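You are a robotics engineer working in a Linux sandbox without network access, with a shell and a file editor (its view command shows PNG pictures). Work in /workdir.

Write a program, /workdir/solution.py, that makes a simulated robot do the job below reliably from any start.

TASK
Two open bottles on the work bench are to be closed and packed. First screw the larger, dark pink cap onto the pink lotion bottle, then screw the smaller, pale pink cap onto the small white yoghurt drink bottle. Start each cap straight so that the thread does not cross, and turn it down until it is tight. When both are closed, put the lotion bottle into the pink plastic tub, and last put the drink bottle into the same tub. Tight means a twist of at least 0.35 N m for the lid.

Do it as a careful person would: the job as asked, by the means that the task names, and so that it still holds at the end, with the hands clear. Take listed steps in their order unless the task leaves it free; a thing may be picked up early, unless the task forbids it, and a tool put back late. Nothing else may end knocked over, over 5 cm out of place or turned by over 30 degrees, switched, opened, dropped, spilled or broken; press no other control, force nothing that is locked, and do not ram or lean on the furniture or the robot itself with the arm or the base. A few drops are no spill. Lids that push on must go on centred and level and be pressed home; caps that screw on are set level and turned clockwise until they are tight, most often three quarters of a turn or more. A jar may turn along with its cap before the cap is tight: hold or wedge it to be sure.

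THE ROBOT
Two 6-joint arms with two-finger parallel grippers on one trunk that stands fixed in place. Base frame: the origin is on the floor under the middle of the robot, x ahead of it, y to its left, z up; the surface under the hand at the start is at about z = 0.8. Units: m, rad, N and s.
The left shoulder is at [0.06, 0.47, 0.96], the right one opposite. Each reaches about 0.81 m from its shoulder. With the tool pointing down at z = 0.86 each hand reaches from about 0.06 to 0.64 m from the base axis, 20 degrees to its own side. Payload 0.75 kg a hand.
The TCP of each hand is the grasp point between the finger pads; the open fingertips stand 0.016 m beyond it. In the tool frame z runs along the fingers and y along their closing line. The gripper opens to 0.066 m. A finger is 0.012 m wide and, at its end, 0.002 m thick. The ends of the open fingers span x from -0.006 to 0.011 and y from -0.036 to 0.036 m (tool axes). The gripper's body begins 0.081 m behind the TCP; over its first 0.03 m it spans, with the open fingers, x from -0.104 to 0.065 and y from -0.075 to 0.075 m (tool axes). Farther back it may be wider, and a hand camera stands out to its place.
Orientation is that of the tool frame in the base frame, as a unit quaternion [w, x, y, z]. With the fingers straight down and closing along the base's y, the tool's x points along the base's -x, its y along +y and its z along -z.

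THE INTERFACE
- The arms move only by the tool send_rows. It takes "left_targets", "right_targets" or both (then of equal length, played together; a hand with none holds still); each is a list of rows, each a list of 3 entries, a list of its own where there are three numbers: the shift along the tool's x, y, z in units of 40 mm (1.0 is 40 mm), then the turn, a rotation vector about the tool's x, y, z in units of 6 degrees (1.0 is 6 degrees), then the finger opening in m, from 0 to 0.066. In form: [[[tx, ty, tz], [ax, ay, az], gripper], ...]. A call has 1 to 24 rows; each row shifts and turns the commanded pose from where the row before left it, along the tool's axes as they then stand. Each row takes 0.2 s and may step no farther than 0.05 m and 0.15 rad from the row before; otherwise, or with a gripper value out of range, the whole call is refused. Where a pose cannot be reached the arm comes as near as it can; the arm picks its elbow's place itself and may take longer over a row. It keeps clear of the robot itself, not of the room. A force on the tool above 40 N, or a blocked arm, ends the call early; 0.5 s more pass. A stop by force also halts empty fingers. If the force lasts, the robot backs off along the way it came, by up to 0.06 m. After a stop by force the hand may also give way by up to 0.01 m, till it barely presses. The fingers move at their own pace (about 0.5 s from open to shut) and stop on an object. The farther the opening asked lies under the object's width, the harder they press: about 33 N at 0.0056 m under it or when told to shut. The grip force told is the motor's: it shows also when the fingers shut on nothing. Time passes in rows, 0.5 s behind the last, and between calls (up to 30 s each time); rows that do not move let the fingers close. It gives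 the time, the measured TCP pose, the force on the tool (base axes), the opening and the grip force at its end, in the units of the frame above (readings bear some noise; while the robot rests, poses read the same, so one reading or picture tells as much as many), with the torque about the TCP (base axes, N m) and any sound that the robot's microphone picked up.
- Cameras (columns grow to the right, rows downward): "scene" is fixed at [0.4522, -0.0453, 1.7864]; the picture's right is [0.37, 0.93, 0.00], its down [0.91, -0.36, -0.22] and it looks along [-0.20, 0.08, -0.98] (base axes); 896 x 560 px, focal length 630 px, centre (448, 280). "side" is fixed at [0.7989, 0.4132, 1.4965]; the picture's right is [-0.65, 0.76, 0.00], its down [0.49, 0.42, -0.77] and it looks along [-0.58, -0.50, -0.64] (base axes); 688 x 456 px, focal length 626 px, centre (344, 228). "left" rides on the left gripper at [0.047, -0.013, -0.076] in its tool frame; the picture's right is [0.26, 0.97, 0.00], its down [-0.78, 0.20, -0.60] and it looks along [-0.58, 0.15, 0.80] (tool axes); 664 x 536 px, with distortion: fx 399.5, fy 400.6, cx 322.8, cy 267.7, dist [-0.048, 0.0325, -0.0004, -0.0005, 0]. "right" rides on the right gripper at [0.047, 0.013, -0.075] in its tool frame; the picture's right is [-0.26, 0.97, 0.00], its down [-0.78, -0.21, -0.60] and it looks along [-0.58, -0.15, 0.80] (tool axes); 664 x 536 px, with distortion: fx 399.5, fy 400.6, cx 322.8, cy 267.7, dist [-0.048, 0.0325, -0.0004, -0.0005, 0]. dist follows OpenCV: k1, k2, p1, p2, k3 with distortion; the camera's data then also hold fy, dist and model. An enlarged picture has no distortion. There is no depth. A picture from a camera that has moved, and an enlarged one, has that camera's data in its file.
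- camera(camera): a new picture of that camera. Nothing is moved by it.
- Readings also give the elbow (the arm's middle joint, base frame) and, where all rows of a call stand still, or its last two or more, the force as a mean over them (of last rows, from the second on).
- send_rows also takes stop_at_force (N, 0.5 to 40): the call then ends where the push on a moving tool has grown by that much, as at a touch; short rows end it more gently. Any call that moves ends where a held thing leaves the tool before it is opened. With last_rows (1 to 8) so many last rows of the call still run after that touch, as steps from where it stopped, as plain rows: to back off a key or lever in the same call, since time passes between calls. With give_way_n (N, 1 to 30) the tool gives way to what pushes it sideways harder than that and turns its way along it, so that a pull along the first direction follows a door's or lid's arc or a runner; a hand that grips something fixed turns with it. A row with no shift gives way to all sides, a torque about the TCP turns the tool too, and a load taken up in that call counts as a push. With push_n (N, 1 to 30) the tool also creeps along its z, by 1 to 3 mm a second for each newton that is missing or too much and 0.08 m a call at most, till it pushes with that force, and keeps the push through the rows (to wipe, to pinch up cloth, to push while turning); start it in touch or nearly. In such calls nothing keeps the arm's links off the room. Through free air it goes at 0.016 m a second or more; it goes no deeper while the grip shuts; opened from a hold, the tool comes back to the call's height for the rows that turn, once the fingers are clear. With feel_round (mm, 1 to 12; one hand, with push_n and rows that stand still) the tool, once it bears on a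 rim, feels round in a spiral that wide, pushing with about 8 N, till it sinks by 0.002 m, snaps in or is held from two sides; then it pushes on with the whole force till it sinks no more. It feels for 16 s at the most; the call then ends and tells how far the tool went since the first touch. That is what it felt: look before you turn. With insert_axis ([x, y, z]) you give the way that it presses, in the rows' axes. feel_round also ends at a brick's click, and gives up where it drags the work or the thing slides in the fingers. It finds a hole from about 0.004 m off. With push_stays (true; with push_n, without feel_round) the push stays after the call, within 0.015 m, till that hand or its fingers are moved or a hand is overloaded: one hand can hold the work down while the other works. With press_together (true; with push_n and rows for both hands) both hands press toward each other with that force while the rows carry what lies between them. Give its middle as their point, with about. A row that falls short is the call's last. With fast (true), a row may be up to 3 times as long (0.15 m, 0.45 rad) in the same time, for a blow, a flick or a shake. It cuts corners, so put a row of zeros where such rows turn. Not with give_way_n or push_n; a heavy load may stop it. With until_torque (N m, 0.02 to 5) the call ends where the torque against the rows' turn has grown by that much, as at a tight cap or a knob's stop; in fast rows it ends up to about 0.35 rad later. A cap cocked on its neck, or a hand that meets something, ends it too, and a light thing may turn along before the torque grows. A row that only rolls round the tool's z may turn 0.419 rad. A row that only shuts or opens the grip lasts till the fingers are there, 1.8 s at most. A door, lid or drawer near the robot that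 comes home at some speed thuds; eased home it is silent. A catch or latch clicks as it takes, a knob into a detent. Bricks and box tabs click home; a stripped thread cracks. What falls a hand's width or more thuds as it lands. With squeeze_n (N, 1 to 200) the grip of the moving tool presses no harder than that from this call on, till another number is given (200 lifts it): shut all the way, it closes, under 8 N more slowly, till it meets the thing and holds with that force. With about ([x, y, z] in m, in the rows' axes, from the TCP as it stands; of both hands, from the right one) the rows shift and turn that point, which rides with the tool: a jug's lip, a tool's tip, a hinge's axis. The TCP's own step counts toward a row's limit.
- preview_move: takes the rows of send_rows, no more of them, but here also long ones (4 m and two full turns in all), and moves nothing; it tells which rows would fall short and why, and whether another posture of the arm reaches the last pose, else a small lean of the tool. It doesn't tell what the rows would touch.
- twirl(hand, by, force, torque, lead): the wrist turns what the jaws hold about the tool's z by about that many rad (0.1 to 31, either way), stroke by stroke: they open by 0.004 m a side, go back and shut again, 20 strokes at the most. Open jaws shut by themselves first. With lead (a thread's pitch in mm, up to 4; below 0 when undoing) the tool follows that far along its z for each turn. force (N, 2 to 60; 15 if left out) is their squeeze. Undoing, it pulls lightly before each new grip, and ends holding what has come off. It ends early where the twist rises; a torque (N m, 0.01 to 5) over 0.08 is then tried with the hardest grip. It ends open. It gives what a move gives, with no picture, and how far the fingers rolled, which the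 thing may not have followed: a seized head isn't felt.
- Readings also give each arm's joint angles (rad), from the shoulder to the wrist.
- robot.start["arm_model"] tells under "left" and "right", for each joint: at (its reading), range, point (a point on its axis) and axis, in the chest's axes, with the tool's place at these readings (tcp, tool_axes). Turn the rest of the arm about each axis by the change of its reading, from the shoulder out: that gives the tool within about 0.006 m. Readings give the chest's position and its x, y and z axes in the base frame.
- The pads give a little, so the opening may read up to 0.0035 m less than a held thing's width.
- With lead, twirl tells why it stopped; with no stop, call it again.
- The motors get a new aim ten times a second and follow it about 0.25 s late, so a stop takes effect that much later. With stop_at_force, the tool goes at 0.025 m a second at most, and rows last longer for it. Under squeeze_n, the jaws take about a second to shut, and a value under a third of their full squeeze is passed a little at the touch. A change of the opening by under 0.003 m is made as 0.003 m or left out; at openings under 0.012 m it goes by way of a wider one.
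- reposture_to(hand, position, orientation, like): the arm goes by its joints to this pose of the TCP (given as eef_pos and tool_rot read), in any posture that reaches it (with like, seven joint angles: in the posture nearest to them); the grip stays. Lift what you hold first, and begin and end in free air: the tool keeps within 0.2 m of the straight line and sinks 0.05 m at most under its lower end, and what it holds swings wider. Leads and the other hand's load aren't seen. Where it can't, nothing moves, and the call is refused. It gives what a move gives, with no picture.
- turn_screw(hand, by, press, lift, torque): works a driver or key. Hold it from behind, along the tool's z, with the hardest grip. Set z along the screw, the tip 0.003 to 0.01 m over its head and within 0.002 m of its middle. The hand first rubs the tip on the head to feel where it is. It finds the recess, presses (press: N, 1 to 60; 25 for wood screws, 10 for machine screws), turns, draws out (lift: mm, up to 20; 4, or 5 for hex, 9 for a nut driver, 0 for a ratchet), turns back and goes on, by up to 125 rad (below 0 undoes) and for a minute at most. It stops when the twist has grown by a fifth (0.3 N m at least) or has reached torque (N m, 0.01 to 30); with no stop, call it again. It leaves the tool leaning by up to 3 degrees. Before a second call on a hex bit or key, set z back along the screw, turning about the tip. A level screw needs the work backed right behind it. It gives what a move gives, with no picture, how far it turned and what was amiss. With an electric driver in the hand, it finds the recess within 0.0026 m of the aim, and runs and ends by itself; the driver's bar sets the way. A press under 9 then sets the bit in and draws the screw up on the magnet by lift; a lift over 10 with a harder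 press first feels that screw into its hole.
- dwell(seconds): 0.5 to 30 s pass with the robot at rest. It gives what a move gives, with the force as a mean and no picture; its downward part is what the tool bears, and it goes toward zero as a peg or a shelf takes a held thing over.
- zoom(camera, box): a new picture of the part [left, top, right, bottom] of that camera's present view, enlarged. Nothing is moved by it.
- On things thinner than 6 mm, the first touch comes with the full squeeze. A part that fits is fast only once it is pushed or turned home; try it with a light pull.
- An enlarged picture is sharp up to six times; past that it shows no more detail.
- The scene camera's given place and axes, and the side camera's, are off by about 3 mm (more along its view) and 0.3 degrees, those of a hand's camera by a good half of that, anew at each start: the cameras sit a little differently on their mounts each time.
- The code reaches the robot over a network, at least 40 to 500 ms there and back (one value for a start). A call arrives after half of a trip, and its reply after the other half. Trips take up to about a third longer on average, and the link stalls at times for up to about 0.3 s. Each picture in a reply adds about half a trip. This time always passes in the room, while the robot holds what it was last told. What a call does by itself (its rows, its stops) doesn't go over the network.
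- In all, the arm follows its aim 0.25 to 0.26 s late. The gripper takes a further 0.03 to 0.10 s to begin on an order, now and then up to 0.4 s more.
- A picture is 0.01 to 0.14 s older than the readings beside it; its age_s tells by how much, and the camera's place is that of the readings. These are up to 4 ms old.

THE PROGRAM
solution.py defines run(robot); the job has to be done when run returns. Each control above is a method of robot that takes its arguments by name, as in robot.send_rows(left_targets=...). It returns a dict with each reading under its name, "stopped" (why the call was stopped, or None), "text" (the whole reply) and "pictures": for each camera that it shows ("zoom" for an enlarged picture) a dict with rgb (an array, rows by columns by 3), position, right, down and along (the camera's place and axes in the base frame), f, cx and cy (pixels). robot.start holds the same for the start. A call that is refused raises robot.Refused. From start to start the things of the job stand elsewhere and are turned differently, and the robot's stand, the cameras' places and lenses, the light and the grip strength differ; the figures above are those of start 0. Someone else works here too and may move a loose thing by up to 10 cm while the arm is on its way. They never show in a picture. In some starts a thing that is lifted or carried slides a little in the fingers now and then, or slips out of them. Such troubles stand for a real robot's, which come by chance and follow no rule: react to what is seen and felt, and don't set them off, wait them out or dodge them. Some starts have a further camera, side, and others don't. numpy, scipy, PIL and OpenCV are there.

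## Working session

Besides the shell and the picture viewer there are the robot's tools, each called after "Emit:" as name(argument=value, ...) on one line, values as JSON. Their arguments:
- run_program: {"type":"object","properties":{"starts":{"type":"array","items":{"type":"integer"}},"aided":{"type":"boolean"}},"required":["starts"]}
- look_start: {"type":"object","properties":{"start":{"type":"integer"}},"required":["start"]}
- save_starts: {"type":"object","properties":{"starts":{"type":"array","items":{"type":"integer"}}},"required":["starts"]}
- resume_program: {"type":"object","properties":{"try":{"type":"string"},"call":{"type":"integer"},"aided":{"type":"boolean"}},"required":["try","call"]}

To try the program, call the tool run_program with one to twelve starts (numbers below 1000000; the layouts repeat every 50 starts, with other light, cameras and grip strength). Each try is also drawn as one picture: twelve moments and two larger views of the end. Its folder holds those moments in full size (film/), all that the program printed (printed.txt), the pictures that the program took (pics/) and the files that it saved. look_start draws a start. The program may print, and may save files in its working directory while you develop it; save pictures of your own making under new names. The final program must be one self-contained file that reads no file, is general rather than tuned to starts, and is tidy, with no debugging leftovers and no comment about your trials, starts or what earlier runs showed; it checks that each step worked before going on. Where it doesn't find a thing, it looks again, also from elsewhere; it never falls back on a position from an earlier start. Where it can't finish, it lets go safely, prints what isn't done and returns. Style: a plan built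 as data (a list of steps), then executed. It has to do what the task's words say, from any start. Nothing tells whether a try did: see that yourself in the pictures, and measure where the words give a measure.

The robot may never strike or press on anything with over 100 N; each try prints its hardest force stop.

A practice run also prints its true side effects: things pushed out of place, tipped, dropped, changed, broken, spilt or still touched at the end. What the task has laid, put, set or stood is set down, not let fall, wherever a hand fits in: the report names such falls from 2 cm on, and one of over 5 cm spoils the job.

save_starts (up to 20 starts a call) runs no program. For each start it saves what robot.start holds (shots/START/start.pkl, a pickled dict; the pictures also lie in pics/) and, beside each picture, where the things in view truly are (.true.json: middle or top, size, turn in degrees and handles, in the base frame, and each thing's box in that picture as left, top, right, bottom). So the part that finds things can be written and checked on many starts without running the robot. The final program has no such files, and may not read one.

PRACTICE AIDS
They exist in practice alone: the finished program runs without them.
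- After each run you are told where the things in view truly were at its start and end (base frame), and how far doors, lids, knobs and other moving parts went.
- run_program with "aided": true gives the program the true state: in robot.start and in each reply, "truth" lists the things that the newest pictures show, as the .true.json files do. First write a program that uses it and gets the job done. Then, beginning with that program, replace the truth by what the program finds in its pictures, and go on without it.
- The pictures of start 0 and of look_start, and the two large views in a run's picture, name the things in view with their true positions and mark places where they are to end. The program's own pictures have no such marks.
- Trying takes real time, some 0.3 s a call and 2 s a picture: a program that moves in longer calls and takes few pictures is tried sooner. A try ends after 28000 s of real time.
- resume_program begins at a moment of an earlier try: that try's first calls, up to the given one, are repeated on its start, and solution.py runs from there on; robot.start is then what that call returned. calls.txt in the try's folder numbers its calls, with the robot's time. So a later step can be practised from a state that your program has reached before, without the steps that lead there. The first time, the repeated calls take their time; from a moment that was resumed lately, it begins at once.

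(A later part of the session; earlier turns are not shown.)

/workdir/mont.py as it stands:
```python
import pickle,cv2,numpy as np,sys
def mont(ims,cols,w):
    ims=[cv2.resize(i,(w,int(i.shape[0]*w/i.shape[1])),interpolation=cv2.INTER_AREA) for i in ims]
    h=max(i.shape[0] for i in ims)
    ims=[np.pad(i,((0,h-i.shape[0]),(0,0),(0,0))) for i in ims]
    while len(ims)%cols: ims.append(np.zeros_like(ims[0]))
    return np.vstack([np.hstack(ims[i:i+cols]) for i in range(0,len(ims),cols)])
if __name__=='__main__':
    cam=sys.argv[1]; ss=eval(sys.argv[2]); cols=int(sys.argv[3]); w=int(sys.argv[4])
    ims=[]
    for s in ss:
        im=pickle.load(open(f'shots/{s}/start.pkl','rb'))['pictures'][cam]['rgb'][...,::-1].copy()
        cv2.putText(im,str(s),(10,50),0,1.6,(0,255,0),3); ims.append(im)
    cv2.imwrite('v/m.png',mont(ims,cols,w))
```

View /workdir/v/m1.png

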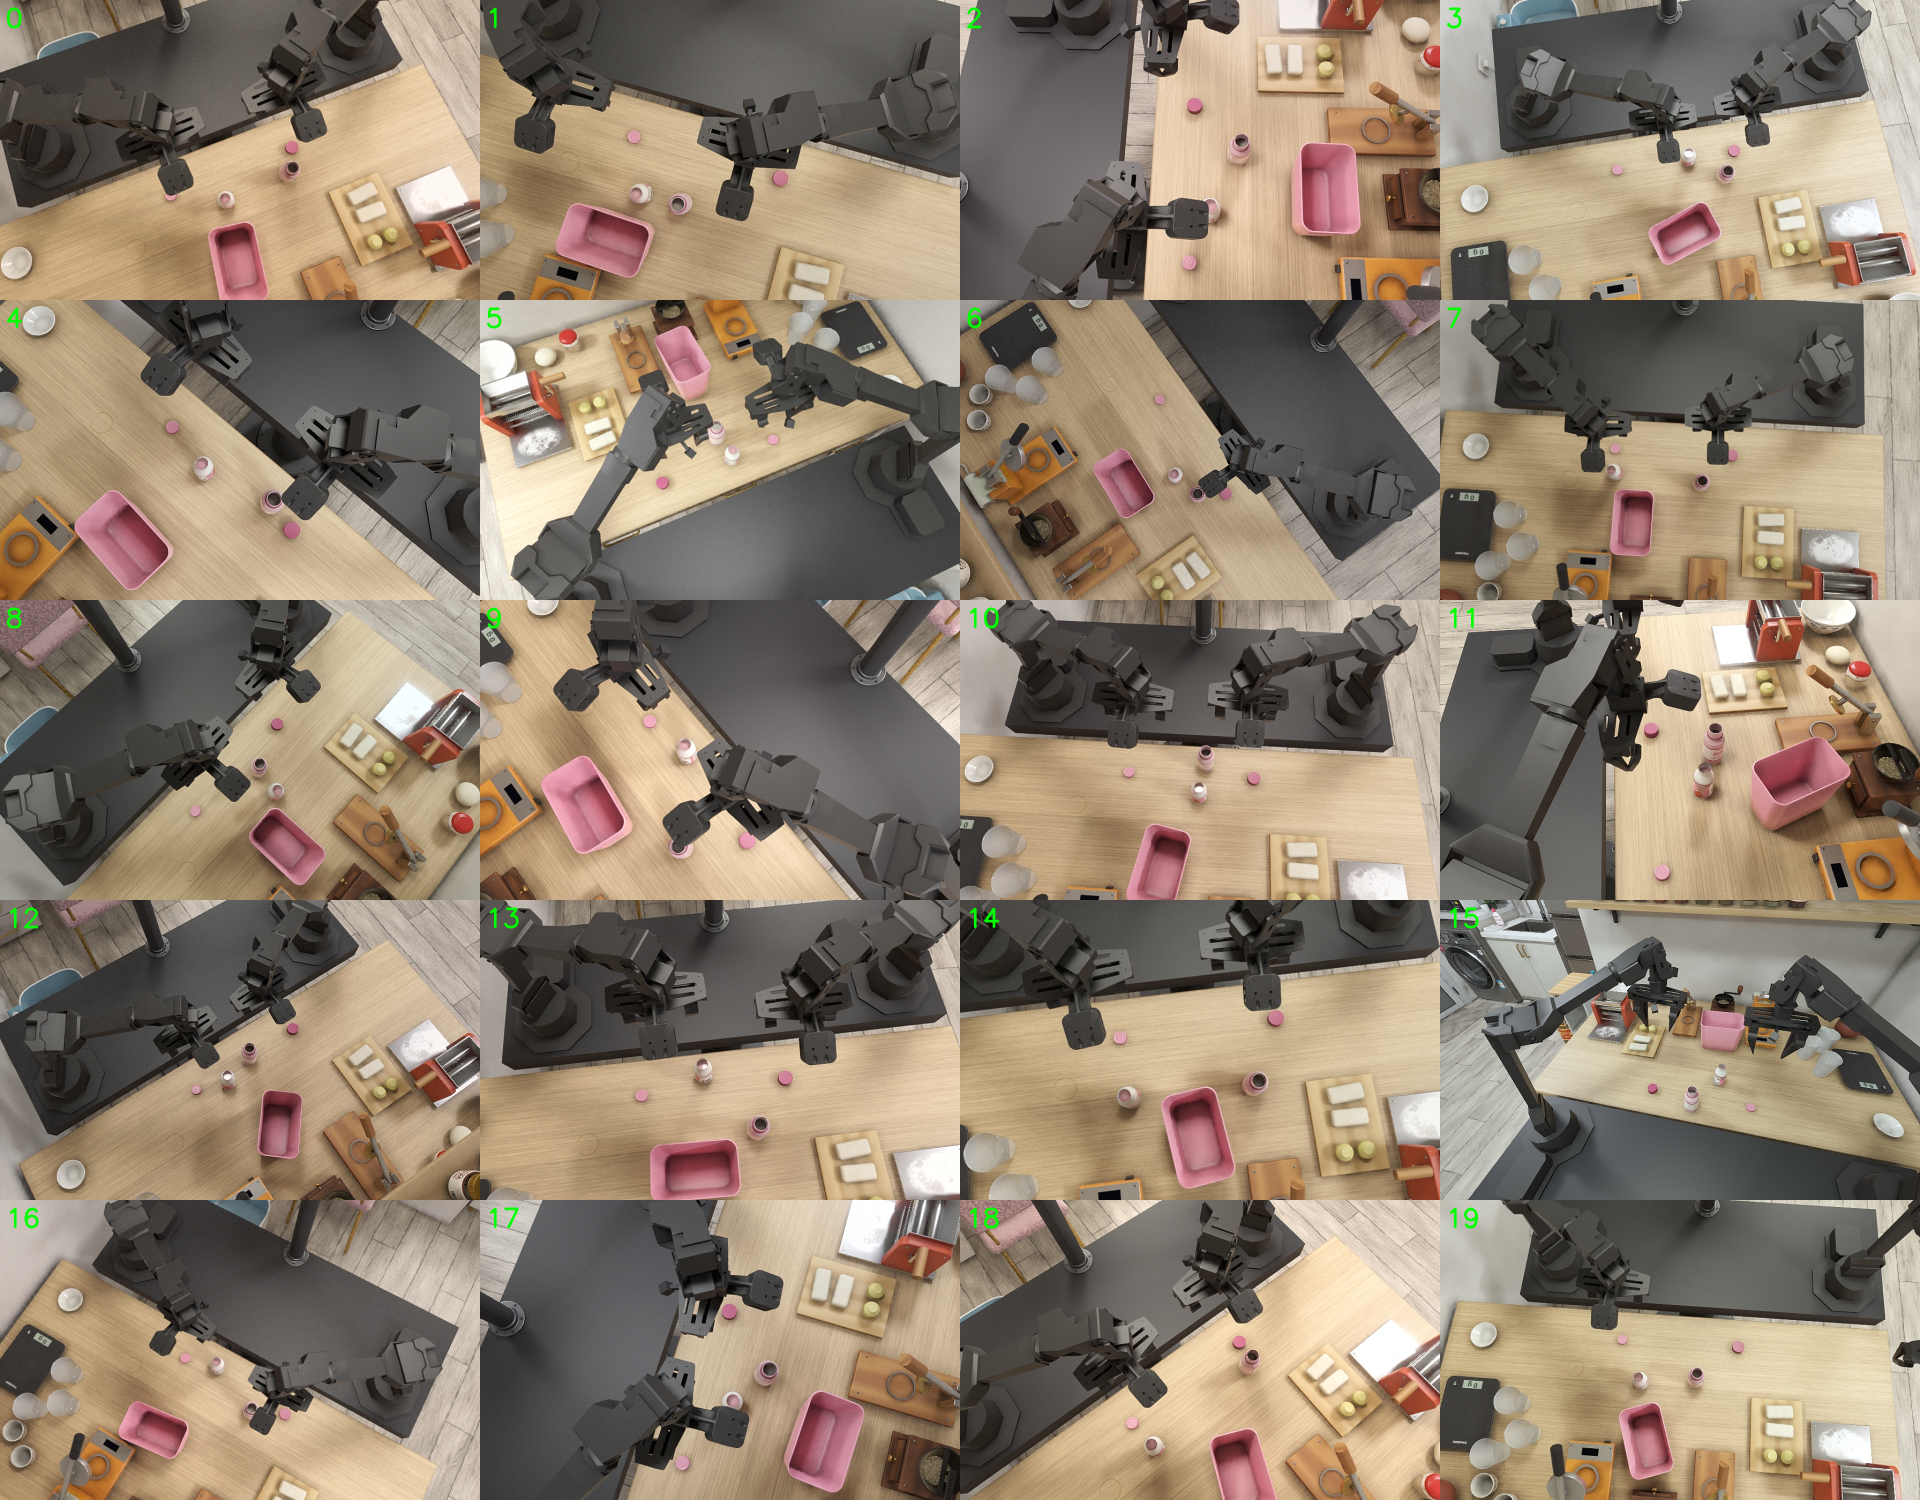

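View /workdir/v/m2.png

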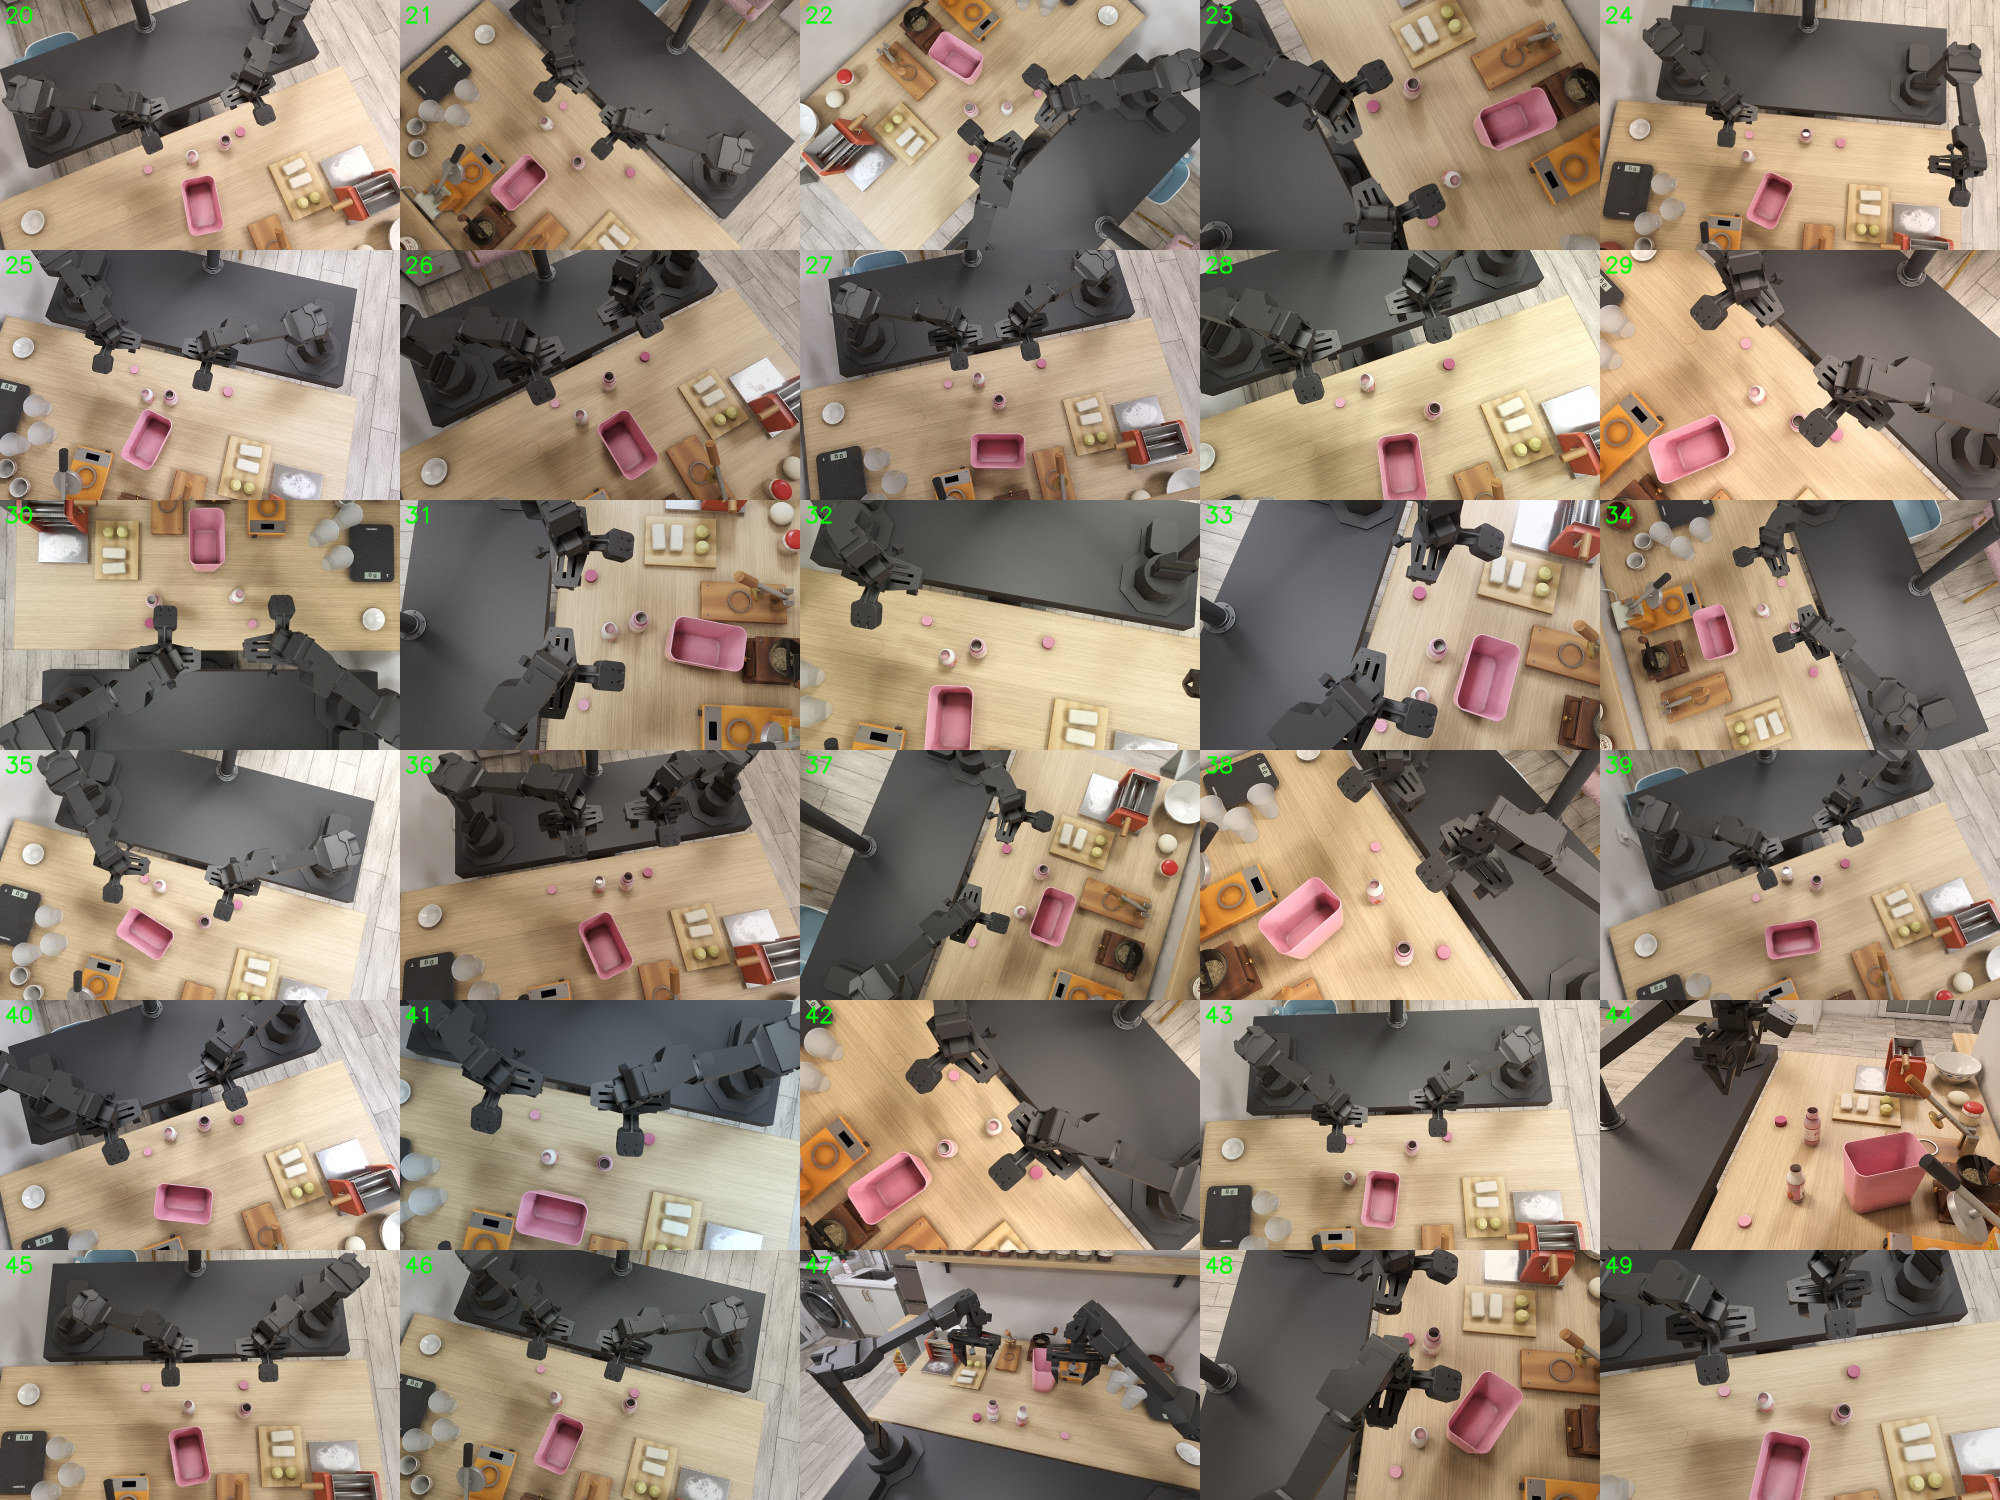

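View /workdir/v/m3.png

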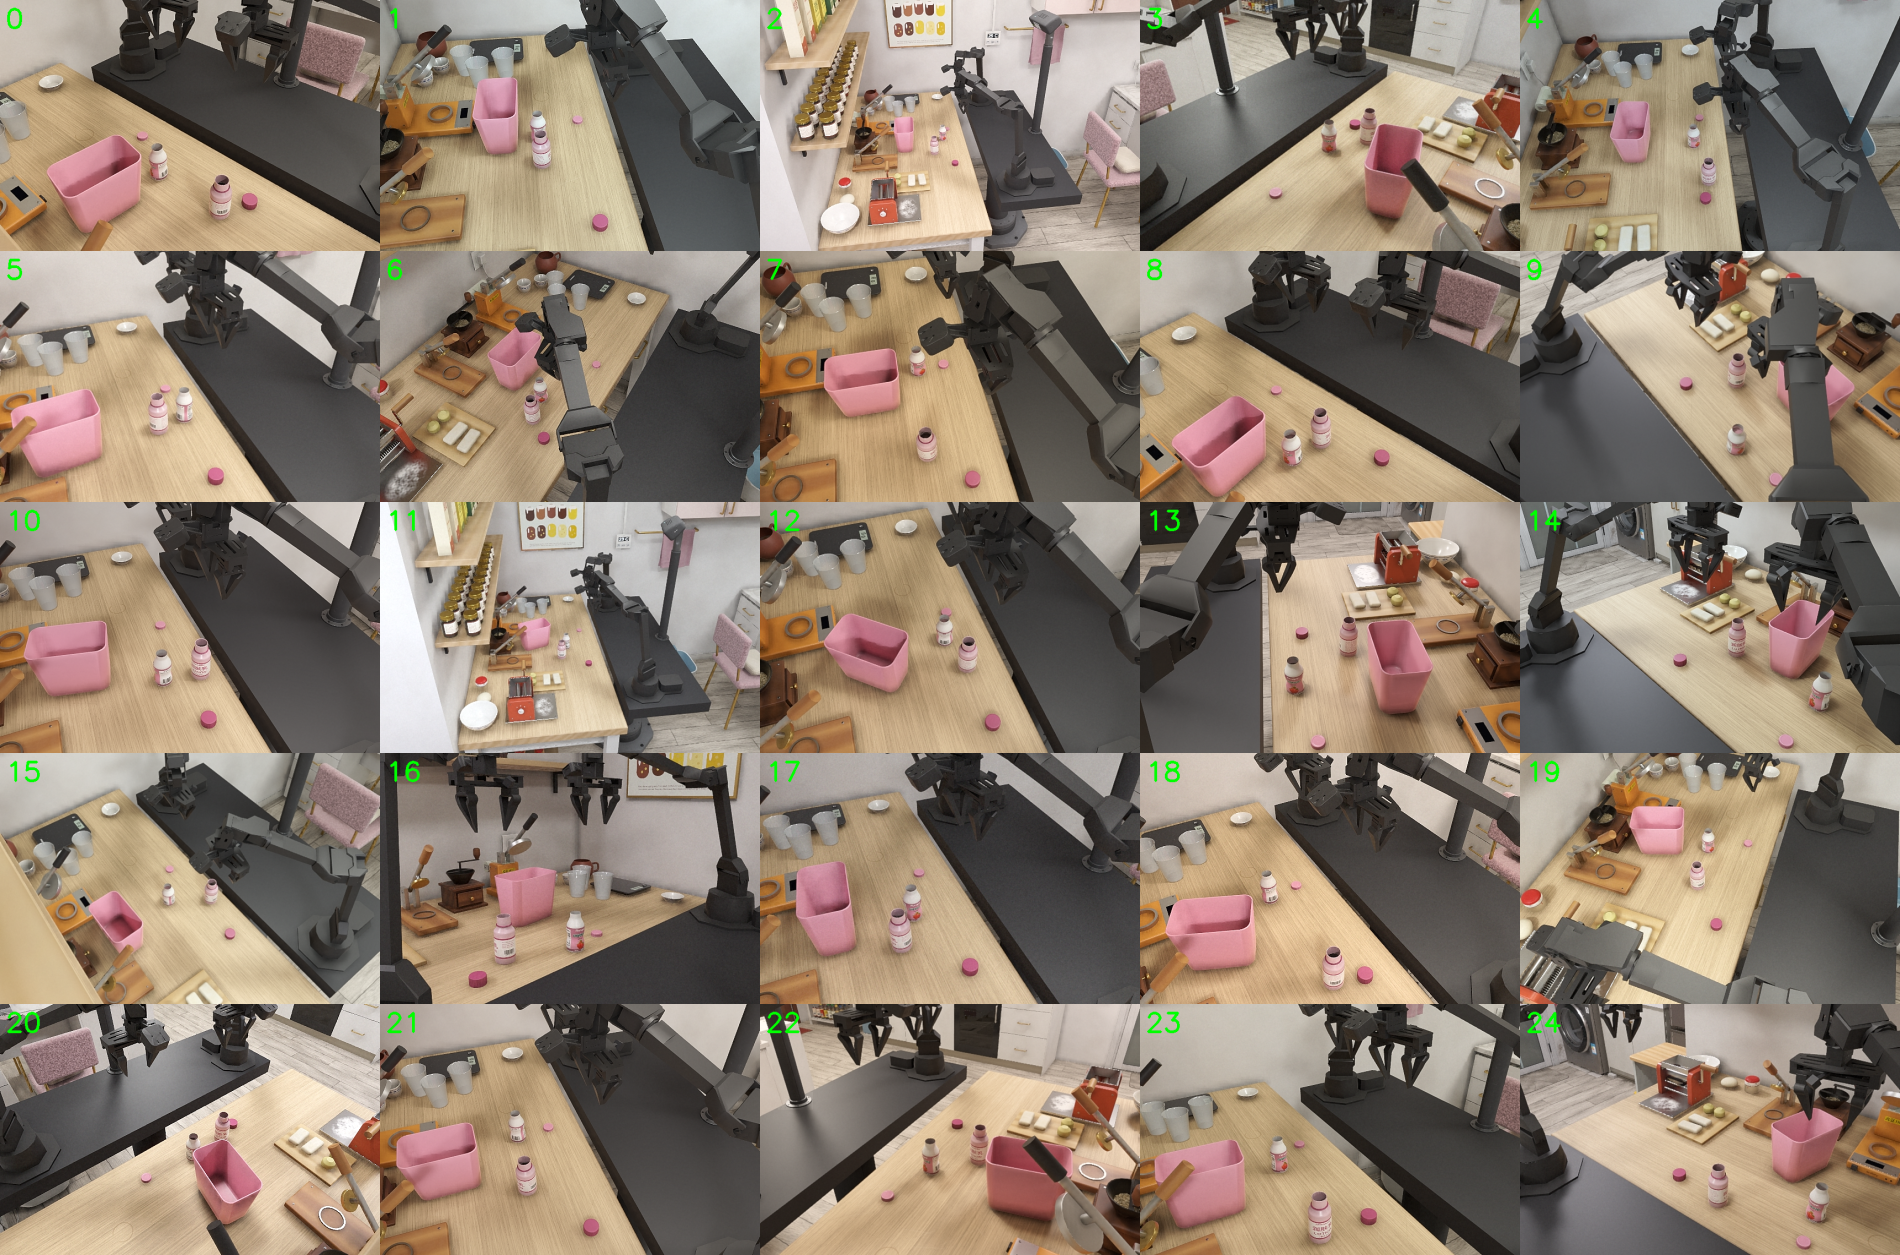

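```bash
cd /workdir; cat > solution.py <<'E'
import numpy as np, pickle, json, os
from scipy.spatial.transform import Rotation as Rot
def pose(r,h):
    q=r[h+'_tool_rot']; return np.array(r[h+'_eef_pos']), Rot.from_quat([q[1],q[2],q[3],q[0]]).as_matrix()
def box(pic,P,half):
    d=np.array(P)-pic['position']; z=d@pic['along']
    u=pic['cx']+pic['f']*(d@pic['right'])/z; v=pic['cy']+pic['f']*(d@pic['down'])/z
    s=pic['f']*half/z
    return [int(u-s),int(v-s),int(u+s),int(v+s)]
def run(robot):
    print(os.getcwd(), [a for a in dir(robot) if not a.startswith('_')])
    s=robot.start
    print(json.dumps(s['truth']))
    r=robot.send_rows(left_targets=[[[0,0,0],[0,0,0],0.066]]*2)
    print({k:v for k,v in r.items() if k!='pictures'}, list(r['pictures']))
    r=robot.send_rows(left_targets=[[[0,0.25,0.5],[0,0,0],0.066]]*6)
    print(r['text'], list(r['pictures']))
    r=robot.dwell(seconds=1); print(r['text'])
    r=robot.send_rows(left_targets=[[[0,0,0],[0,0,0],0.066]]*2); print(r['text'])
    r=robot.send_rows(left_targets=[[[0,0,0.025],[0,0,0],0.066]]); print(pose(r,'left')[0])
    for i in range(5):
        r=robot.send_rows(left_targets=[[[0.025,0,0],[0,0,0],0.066]]); print(pose(r,'left')[0])
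    for i in range(8):
        r=robot.send_rows(left_targets=[[[-0.025,0,0],[0,0,0],0.066]]); print(pose(r,'left')[0])
    r=robot.camera(camera='left'); print(r['text']); print(r.keys()); print(json.dumps(r.get('truth')))
    print(robot.preview_move(left_targets=[[[-8,0,0],[0,0,0],0.066]]))
    for P,h in (([0.367,0.138,0.858],0.08),([0.375,-0.056,0.851],0.07),([0.3,0.18,0.81],0.05),([0.263,-0.12,1.18],0.12)):
        r=robot.zoom(camera='side',box=[max(0,x) for x in box(s['pictures']['side'],P,h)])
        print(r['text'], {k:(v if k!='rgb' else v.shape) for k,v in r['pictures']['zoom'].items()})
    r=robot.zoom(camera='left',box=[232,168,432,368])
    print(r['text'], {k:(v if k!='rgb' else v.shape) for k,v in r['pictures']['zoom'].items()})
E
```

```text
(no output)
```

Emit:
run_program(starts=[0], aided=true)

```text
start 0: the program ran to its end; ended at 17 s after 25 calls; force stops 0; side effects: none; picture: runs/004_start0/film.png
truly, at the start (base frame, m): lotion bottle middle [0.367, 0.138, 0.858], turned 14.0 degrees; yoghurt drink middle [0.375, -0.056, 0.851], turned 66.0 degrees; pink strainer tub top [0.534, -0.083, 0.804], turned 171.0 degrees; lid middle [0.3, 0.18, 0.81], turned -90.0 degrees; lid middle [0.3, -0.2, 0.805], turned -90.0 degrees; pink strainer tub middle [0.534, -0.083, 0.876], turned 171.0 degrees; stiff noodle dough bar middle [0.5, 0.31, 0.821], turned -86.0 degrees
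truly, at the end (base frame, m): lotion bottle middle [0.367, 0.138, 0.858], turned 14.0 degrees; yoghurt drink middle [0.375, -0.056, 0.851], turned 66.0 degrees; pink strainer tub top [0.534, -0.083, 0.804], turned 171.0 degrees; lid middle [0.3, 0.18, 0.81], turned -90.0 degrees; stiff noodle dough bar middle [0.5, 0.31, 0.821], turned -86.0 degrees; lid middle [0.3, -0.2, 0.805], turned -90.0 degrees; stiff noodle dough bar middle [0.555, 0.31, 0.821], turned -91.0 degrees; pink strainer tub middle [0.534, -0.083, 0.876], turned 171.0 degrees; pastry board middle [0.57, 0.305, 0.806], turned -90.0 degrees; pastry tool drawer middle [0.396, 0.378, 0.667], slid to 0.0 (shut 0.0, open 0.328); chilled bean paste portion middle [0.63, 0.28, 0.828], turned -90.0 degrees; chilled bean paste portion middle [0.63, 0.33, 0.828], turned -90.0 degrees
truly, parts that move: pastry tool drawer slides from 0 (shut) to 328 (open) mm: 0 at the start, 0 to 0 on the way, 0 at the end
 0, 'foot_top_z': [0.8, 0.81]}, {'name': 'stiff noodle dough bar', 'centre': [0.555, 0.31, 0.821], 'size': [0.085, 0.04, 0.018], 'yaw': -91.0, 'tilt': 0, 'foot_top_z': [0.812, 0.83]}, {'name': 'pink strainer tub', 'centre': [0.534, -0.083, 0.876], 'size': [0.185, 0.115, 0.152], 'yaw': 171.0, 'tilt': 0, 'foot_top_z': [0.8, 0.952]}, {'name': 'pastry board', 'centre': [0.57, 0.305, 0.806], 'size': [0.16, 0.22, 0.012], 'yaw': -90.0, 'tilt': 0, 'foot_top_z': [0.8, 0.812]}, {'name': 'pastry tool drawer', 'centre': [0.396, 0.378, 0.667], 'handles': [[0.199, 0.378, 0.692]], 'moves': 'slides', 'axis': [-1.0, 0.0, 0.0], 'now': 0.0, 'shut_open': [0.0, 0.328]}, {'name': 'chilled bean paste portion', 'centre': [0.63, 0.28, 0.828], 'size': [0.04, 0.04, 0.033], 'yaw': -90.0, 'tilt': 0, 'foot_top_z': [0.812, 0.845]},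 {'name': 'chilled bean paste portion', 'centre': [0.63, 0.33, 0.828], 'size': [0.04, 0.04, 0.033], 'yaw': -90.0, 'tilt': 0, 'foot_top_z': [0.812, 0.845]}], 'pictures': {}}
3.62 times; it has an f, cx and cy of its own {'position': array([0.7989, 0.4132, 1.4965]), 'right': array([-0.6497,  0.7602,  0.    ]), 'down': array([ 0.4883,  0.4173, -0.7664]), 'along': array([-0.5826, -0.4979, -0.6424]), 'f': 2267.1, 'cx': 143.1, 'cy': -235.2, 'age_s': 0.065, 'rgb': (456, 688, 3)}
4.65 times; it has an f, cx and cy of its own {'position': array([0.7989, 0.4132, 1.4965]), 'right': array([-0.6497,  0.7602,  0.    ]), 'down': array([ 0.4883,  0.4173, -0.7664]), 'along': array([-0.5826, -0.4979, -0.6424]), 'f': 2914.8, 'cx': 609.2, 'cy': -69.8, 'age_s': 0.098, 'rgb': (456, 688, 3)}
6.16 times; it has an f, cx and cy of its own {'position': array([0.7989, 0.4132, 1.4965]), 'right': array([-0.6497,  0.7602,  0.    ]), 'down': array([ 0.4883,  0.4173, -0.7664]), 'along': array([-0.5826, -0.4979, -0.6424]), 'f': 3860.1, 'cx': -321.5, 'cy': -610.1, 'age_s': 0.075, 'rgb': (456, 688, 3)}
3.51 times; it has an f, cx and cy of its own {'position': array([0.7989, 0.4132, 1.4965]), 'right': array([-0.6497,  0.7602,  0.    ]), 'down': array([ 0.4883,  0.4173, -0.7664]), 'along': array([-0.5826, -0.4979, -0.6424]), 'f': 2197.3, 'cx': 507.1, 'cy': 799.8, 'age_s': 0.042, 'rgb': (456, 688, 3)}
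2.67 times; it has an f, cx and cy of its own {'position': array([0.2186, 0.1697, 1.0917]), 'right': array([-0.2567,  0.9664,  0.0169]), 'down': array([0.7819, 0.1974, 0.5913]), 'along': array([ 0.5681,  0.165 , -0.8063]), 'f': 1067.2, 'cx': 306.8, 'cy': 267.2, 'age_s': 0.042, 'rgb': (536, 664, 3)}
```

```bash
cd /workdir; ls -R runs/004_start0 | head -60; cut -c1-700 runs/004_start0/printed.txt | head -150 | grep -v -e chest -e right_; cat runs/004_start0/calls.txt | cut -c1-200 | head -8
```

```text
runs/004_start0:
calls.txt
film
film.png
pics
printed.txt
solution.py

runs/004_start0/film:
00_0s.png
01_0s.png
02_5s.png
03_5s.png
04_5s.png
05_11s.png
06_11s.png
07_16s.png
08_16s.png
09_16s.png
10_17s.png
11_17s.png

runs/004_start0/pics:
000_left.json
000_left.png
000_right.json
000_right.png
000_scene.json
000_scene.png
000_side.json
000_side.png
022_left.json
022_left.png
024_zoom.json
024_zoom.png
025_zoom.json
025_zoom.png
026_zoom.json
026_zoom.png
027_zoom.json
027_zoom.png
028_zoom.json
028_zoom.png
/workdir/runs/004_start0 ['Refused', 'start']
[{"name": "lotion bottle", "centre": [0.367, 0.138, 0.858], "size": [0.05, 0.05, 0.116], "yaw": 14.0, "tilt": 0, "foot_top_z": [0.8, 0.916]}, {"name": "yoghurt drink", "centre": [0.375, -0.056, 0.851], "size": [0.046, 0.046, 0.103], "yaw": 66.0, "tilt": 0, "foot_top_z": [0.8, 0.903]}, {"name": "pink strainer tub", "top": [0.534, -0.083, 0.804], "size": [0.155, 0.085], "yaw": 171.0}, {"name": "lid", "centre": [0.3, 0.18, 0.81], "size": [0.038, 0.038, 0.02], "yaw": -90.0, "tilt": 0, "foot_top_z": [0.8, 0.82]}, {"name": "lid", "centre": [0.3, -0.2, 0.805], "size": [0.034, 0.034, 0.01], "yaw": -90.0, "tilt": 0, "foot_top_z": [0.8, 0.81]}, {"name": "pink strainer tub", "centre": [0.534, -0.083, 0
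time_s: 2.8
left_eef_pos: [0.2641, 0.1805, 1.0141]
left_tool_rot: [-0.008, 0.0, 1.0, 0.011]
left_force: [9.2, -14.3, 3.6]
left_moment: [0.27, 0.07, -0.02]
left_width: 0.066
left_grip_force: 0.0
left_joint angles: [0.956, 0.012, 0.0, 1.71, 0.0, 1.447, 0.956]
left_elbow: [0.0959, 0.4179, 1.259]
left joints allow a turn about the tool's z of: [4.014, -2.094]
time_s: 4.3
left_eef_pos: [0.2636, 0.1815, 1.0133]
left_tool_rot: [-0.008, 0.0, 1.0, 0.011]
left_force: [8.4, -13.8, 4.5]
left_mean force: [8.64, -13.97, 4.71]
left_moment: [0.28, 0.15, -0.01]
left_width: 0.066
left_grip_force: 0.1
left_joint angles: [0.955, 0.009, 0.0, 1.717, 0.0, 1.443, 0.955]
left_elbow: [0.0959, 0.419, 1.259]
time_s: 5.3
left_eef_pos: [0.2636, 0.1817, 1.0132]
left_tool_rot: [-0.008, 0.0, 1.0, 0.011]
left_force: [7.2, -13.0, 4.1]
left_mean force: [8.3, -12.79, 3.72]
left_moment: [0.27, 0.12, 0.04]
left_width: 0.066
left_grip_force: 0.1
left_joint angles: [0.955, 0.009, 0.0, 1.717, 0.0, 1.443, 0.955]
left_elbow: [0.0959, 0.419, 1.259]
left joints allow a turn about the tool's z of: [4.014, -2.094]
[0.2635 0.1818 1.0132]
[0.2637 0.1817 1.0131]
[0.263  0.1814 1.0133]
[0.2628 0.1814 1.0135]
[0.2615 0.1818 1.0141]
[0.2599 0.1816 1.0143]
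[0.2598 0.1817 1.0142]
[0.2598 0.1819 1.0142]
[0.2604 0.1823 1.014 ]
[0.2615 0.1829 1.0144]
[0.2618 0.183  1.0145]
[0.2625 0.1833 1.0146]
[0.2633 0.1833 1.0152]
[0.2649 0.184  1.0157]
taken
dict_keys(['stopped', 'text', 'taken', 'truth', 'pictures'])
[{"name": "lotion bottle", "centre": [0.367, 0.138, 0.858], "size": [0.05, 0.05, 0.116], "yaw": 14.0, "tilt": 0, "foot_top_z": [0.8, 0.916]}, {"name": "yoghurt drink", "centre": [0.375, -0.056, 0.851], "size": [0.046, 0.046, 0.103], "yaw": 66.0, "tilt": 0, "foot_top_z": [0.8, 0.903]}, {"name": "pink strainer tub", "top": [0.534, -0.083, 0.804], "size": [0.155, 0.085], "yaw": 171.0}, {"name": "lid", "centre": [0.3, 0.18, 0.81], "size": [0.038, 0.038, 0.02], "yaw": -90.0, "tilt": 0, "foot_top_z": [0.8, 0.82]}, {"name": "stiff noodle dough bar", "centre": [0.5, 0.31, 0.821], "size": [0.085, 0.04, 0.018], "yaw": -86.0, "tilt": 0, "foot_top_z": [0.812, 0.83]}, {"name": "lid", "centre": [0.3, -0.2
{'stopped': None, 'text': 'left hand would fall short: row 1 (row 1: the arm is stretched; short by 0.059 m and 0.0 rad; no clear posture reaches the last pose from here; it does with the tool turned by [-0.367, -0.367, 0.0] rad about the base axes)', 'left hand would fall short': 'row 1 (row 1: the arm is stretched; short by 0.059 m and 0.0 rad; no clear posture reaches the last pose from here; it does with the tool turned by [-0.367, -0.367, 0.0] rad about the base axes)', 'truth': [{'name': 'lotion bottle', 'centre': [0.367, 0.138, 0.858], 'size': [0.05, 0.05, 0.116], 'yaw': 14.0, 'tilt': 0, 'foot_top_z': [0.8, 0.916]}, {'name': 'yoghurt drink', 'centre': [0.375, -0.056, 0.851], 'size': [
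3.62 times; it has an f, cx and cy of its own {'position': array([0.7989, 0.4132, 1.4965]), 'right': array([-0.6497,  0.7602,  0.    ]), 'down': array([ 0.4883,  0.4173, -0.7664]), 'along': array([-0.5826, -0.4979, -0.6424]), 'f': 2267.1, 'cx': 143.1, 'cy': -235.2, 'age_s': 0.065, 'rgb': (456, 688, 3)}
4.65 times; it has an f, cx and cy of its own {'position': array([0.7989, 0.4132, 1.4965]), 'right': array([-0.6497,  0.7602,  0.    ]), 'down': array([ 0.4883,  0.4173, -0.7664]), 'along': array([-0.5826, -0.4979, -0.6424]), 'f': 2914.8, 'cx': 609.2, 'cy': -69.8, 'age_s': 0.098, 'rgb': (456, 688, 3)}
6.16 times; it has an f, cx and cy of its own {'position': array([0.7989, 0.4132, 1.4965]), 'right': array([-0.6497,  0.7602,  0.    ]), 'down': array([ 0.4883,  0.4173, -0.7664]), 'along': array([-0.5826, -0.4979, -0.6424]), 'f': 3860.1, 'cx': -321.5, 'cy': -610.1, 'age_s': 0.075, 'rgb': (456, 688, 3)}
3.51 times; it has an f, cx and cy of its own {'position': array([0.7989, 0.4132, 1.4965]), 'right': array([-0.6497,  0.7602,  0.    ]), 'down': array([ 0.4883,  0.4173, -0.7664]), 'along': array([-0.5826, -0.4979, -0.6424]), 'f': 2197.3, 'cx': 507.1, 'cy': 799.8, 'age_s': 0.042, 'rgb': (456, 688, 3)}
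2.67 times; it has an f, cx and cy of its own {'position': array([0.2186, 0.1697, 1.0917]), 'right': array([-0.2567,  0.9664,  0.0169]), 'down': array([0.7819, 0.1974, 0.5913]), 'along': array([ 0.5681,  0.165 , -0.8063]), 'f': 1067.2, 'cx': 306.8, 'cy': 267.2, 'age_s': 0.042, 'rgb': (536, 664, 3)}
1 1.0 s send_rows
2 2.8 s send_rows
3 4.3 s dwell
4 5.3 s send_rows
5 6.1 s send_rows
6 6.8 s send_rows
7 7.6 s send_rows
8 8.4 s send_rows
```

```bash
cd /workdir; python3 - <<'E'
import cv2
from mont import mont
ims=[cv2.imread(f'runs/004_start0/pics/{n}.png') for n in ['024_zoom','025_zoom','026_zoom','027_zoom','022_left','028_zoom']]
cv2.imwrite('v/m.png',mont(ims,3,660))
E
sed -n 3p runs/004_start0/printed.txt | cut -c1-1500
```

```text
{'stopped': None, 'text': "time_s: 1.0\nleft_eef_pos: [0.2642, 0.1216, 1.1381]\nleft_tool_rot: [-0.003, 0.0, 1.0, 0.006]\nleft_force: [-1.1, 1.8, -2.7]\nleft_mean force: [-0.91, 2.09, -1.79]\nleft_moment: [-0.13, 0.0, -0.01]\nleft_width: 0.066\nleft_grip_force: 0.0\nleft_joint angles: [1.042, 0.216, 0.0, 1.023, -0.002, 1.916, 1.04]\nleft_elbow: [0.122, 0.3639, 1.2401]\nright_eef_pos: [0.263, -0.1217, 1.1386]\nright_tool_rot: [-0.003, -0.001, 1.0, -0.004]\nright_force: [-0.9, -0.5, -1.6]\nright_mean force: [-0.9, -0.69, -0.96]\nright_moment: [0.06, -0.12, -0.08]\nright_width: 0.066\nright_grip_force: 0.1\nright_joint angles: [1.042, 0.213, 0.0, 1.026, 0.002, 1.913, 1.04]\nright_elbow: [0.1211, -0.365, 1.2409]\nleft joints allow a turn about the tool's z of: [4.014, -1.92]\nchest position: [-0.0001, -0.0, 0.9597]\nchest axes: [[1.0, 0.0, 0.0], [0.0, 1.0, 0.0], [0.0, 0.0, 1.0]]", 'time_s': 1.0, 'left_eef_pos': [0.2642, 0.1216, 1.1381], 'left_tool_rot': [-0.003, 0.0, 1.0, 0.006], 'left_force': [-1.1, 1.8, -2.7], 'left_mean force': [-0.91, 2.09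, -1.79], 'left_moment': [-0.13, 0.0, -0.01], 'left_width': 0.066, 'left_grip_force': 0.0, 'left_joint angles': [1.042, 0.216, 0.0, 1.023, -0.002, 1.916, 1.04], 'left_elbow': [0.122, 0.3639, 1.2401], 'right_eef_pos': [0.263, -0.1217, 1.1386], 'right_tool_rot': [-0.003, -0.001, 1.0, -0.004], 'right_force': [-0.9, -0.5, -1.6], 'right_mean force': [-0.9, -0.69, -0.96], 'right_moment': [0.06, -0.12, -0.08], 'right_width': 0.066, 'right_grip_forc
```

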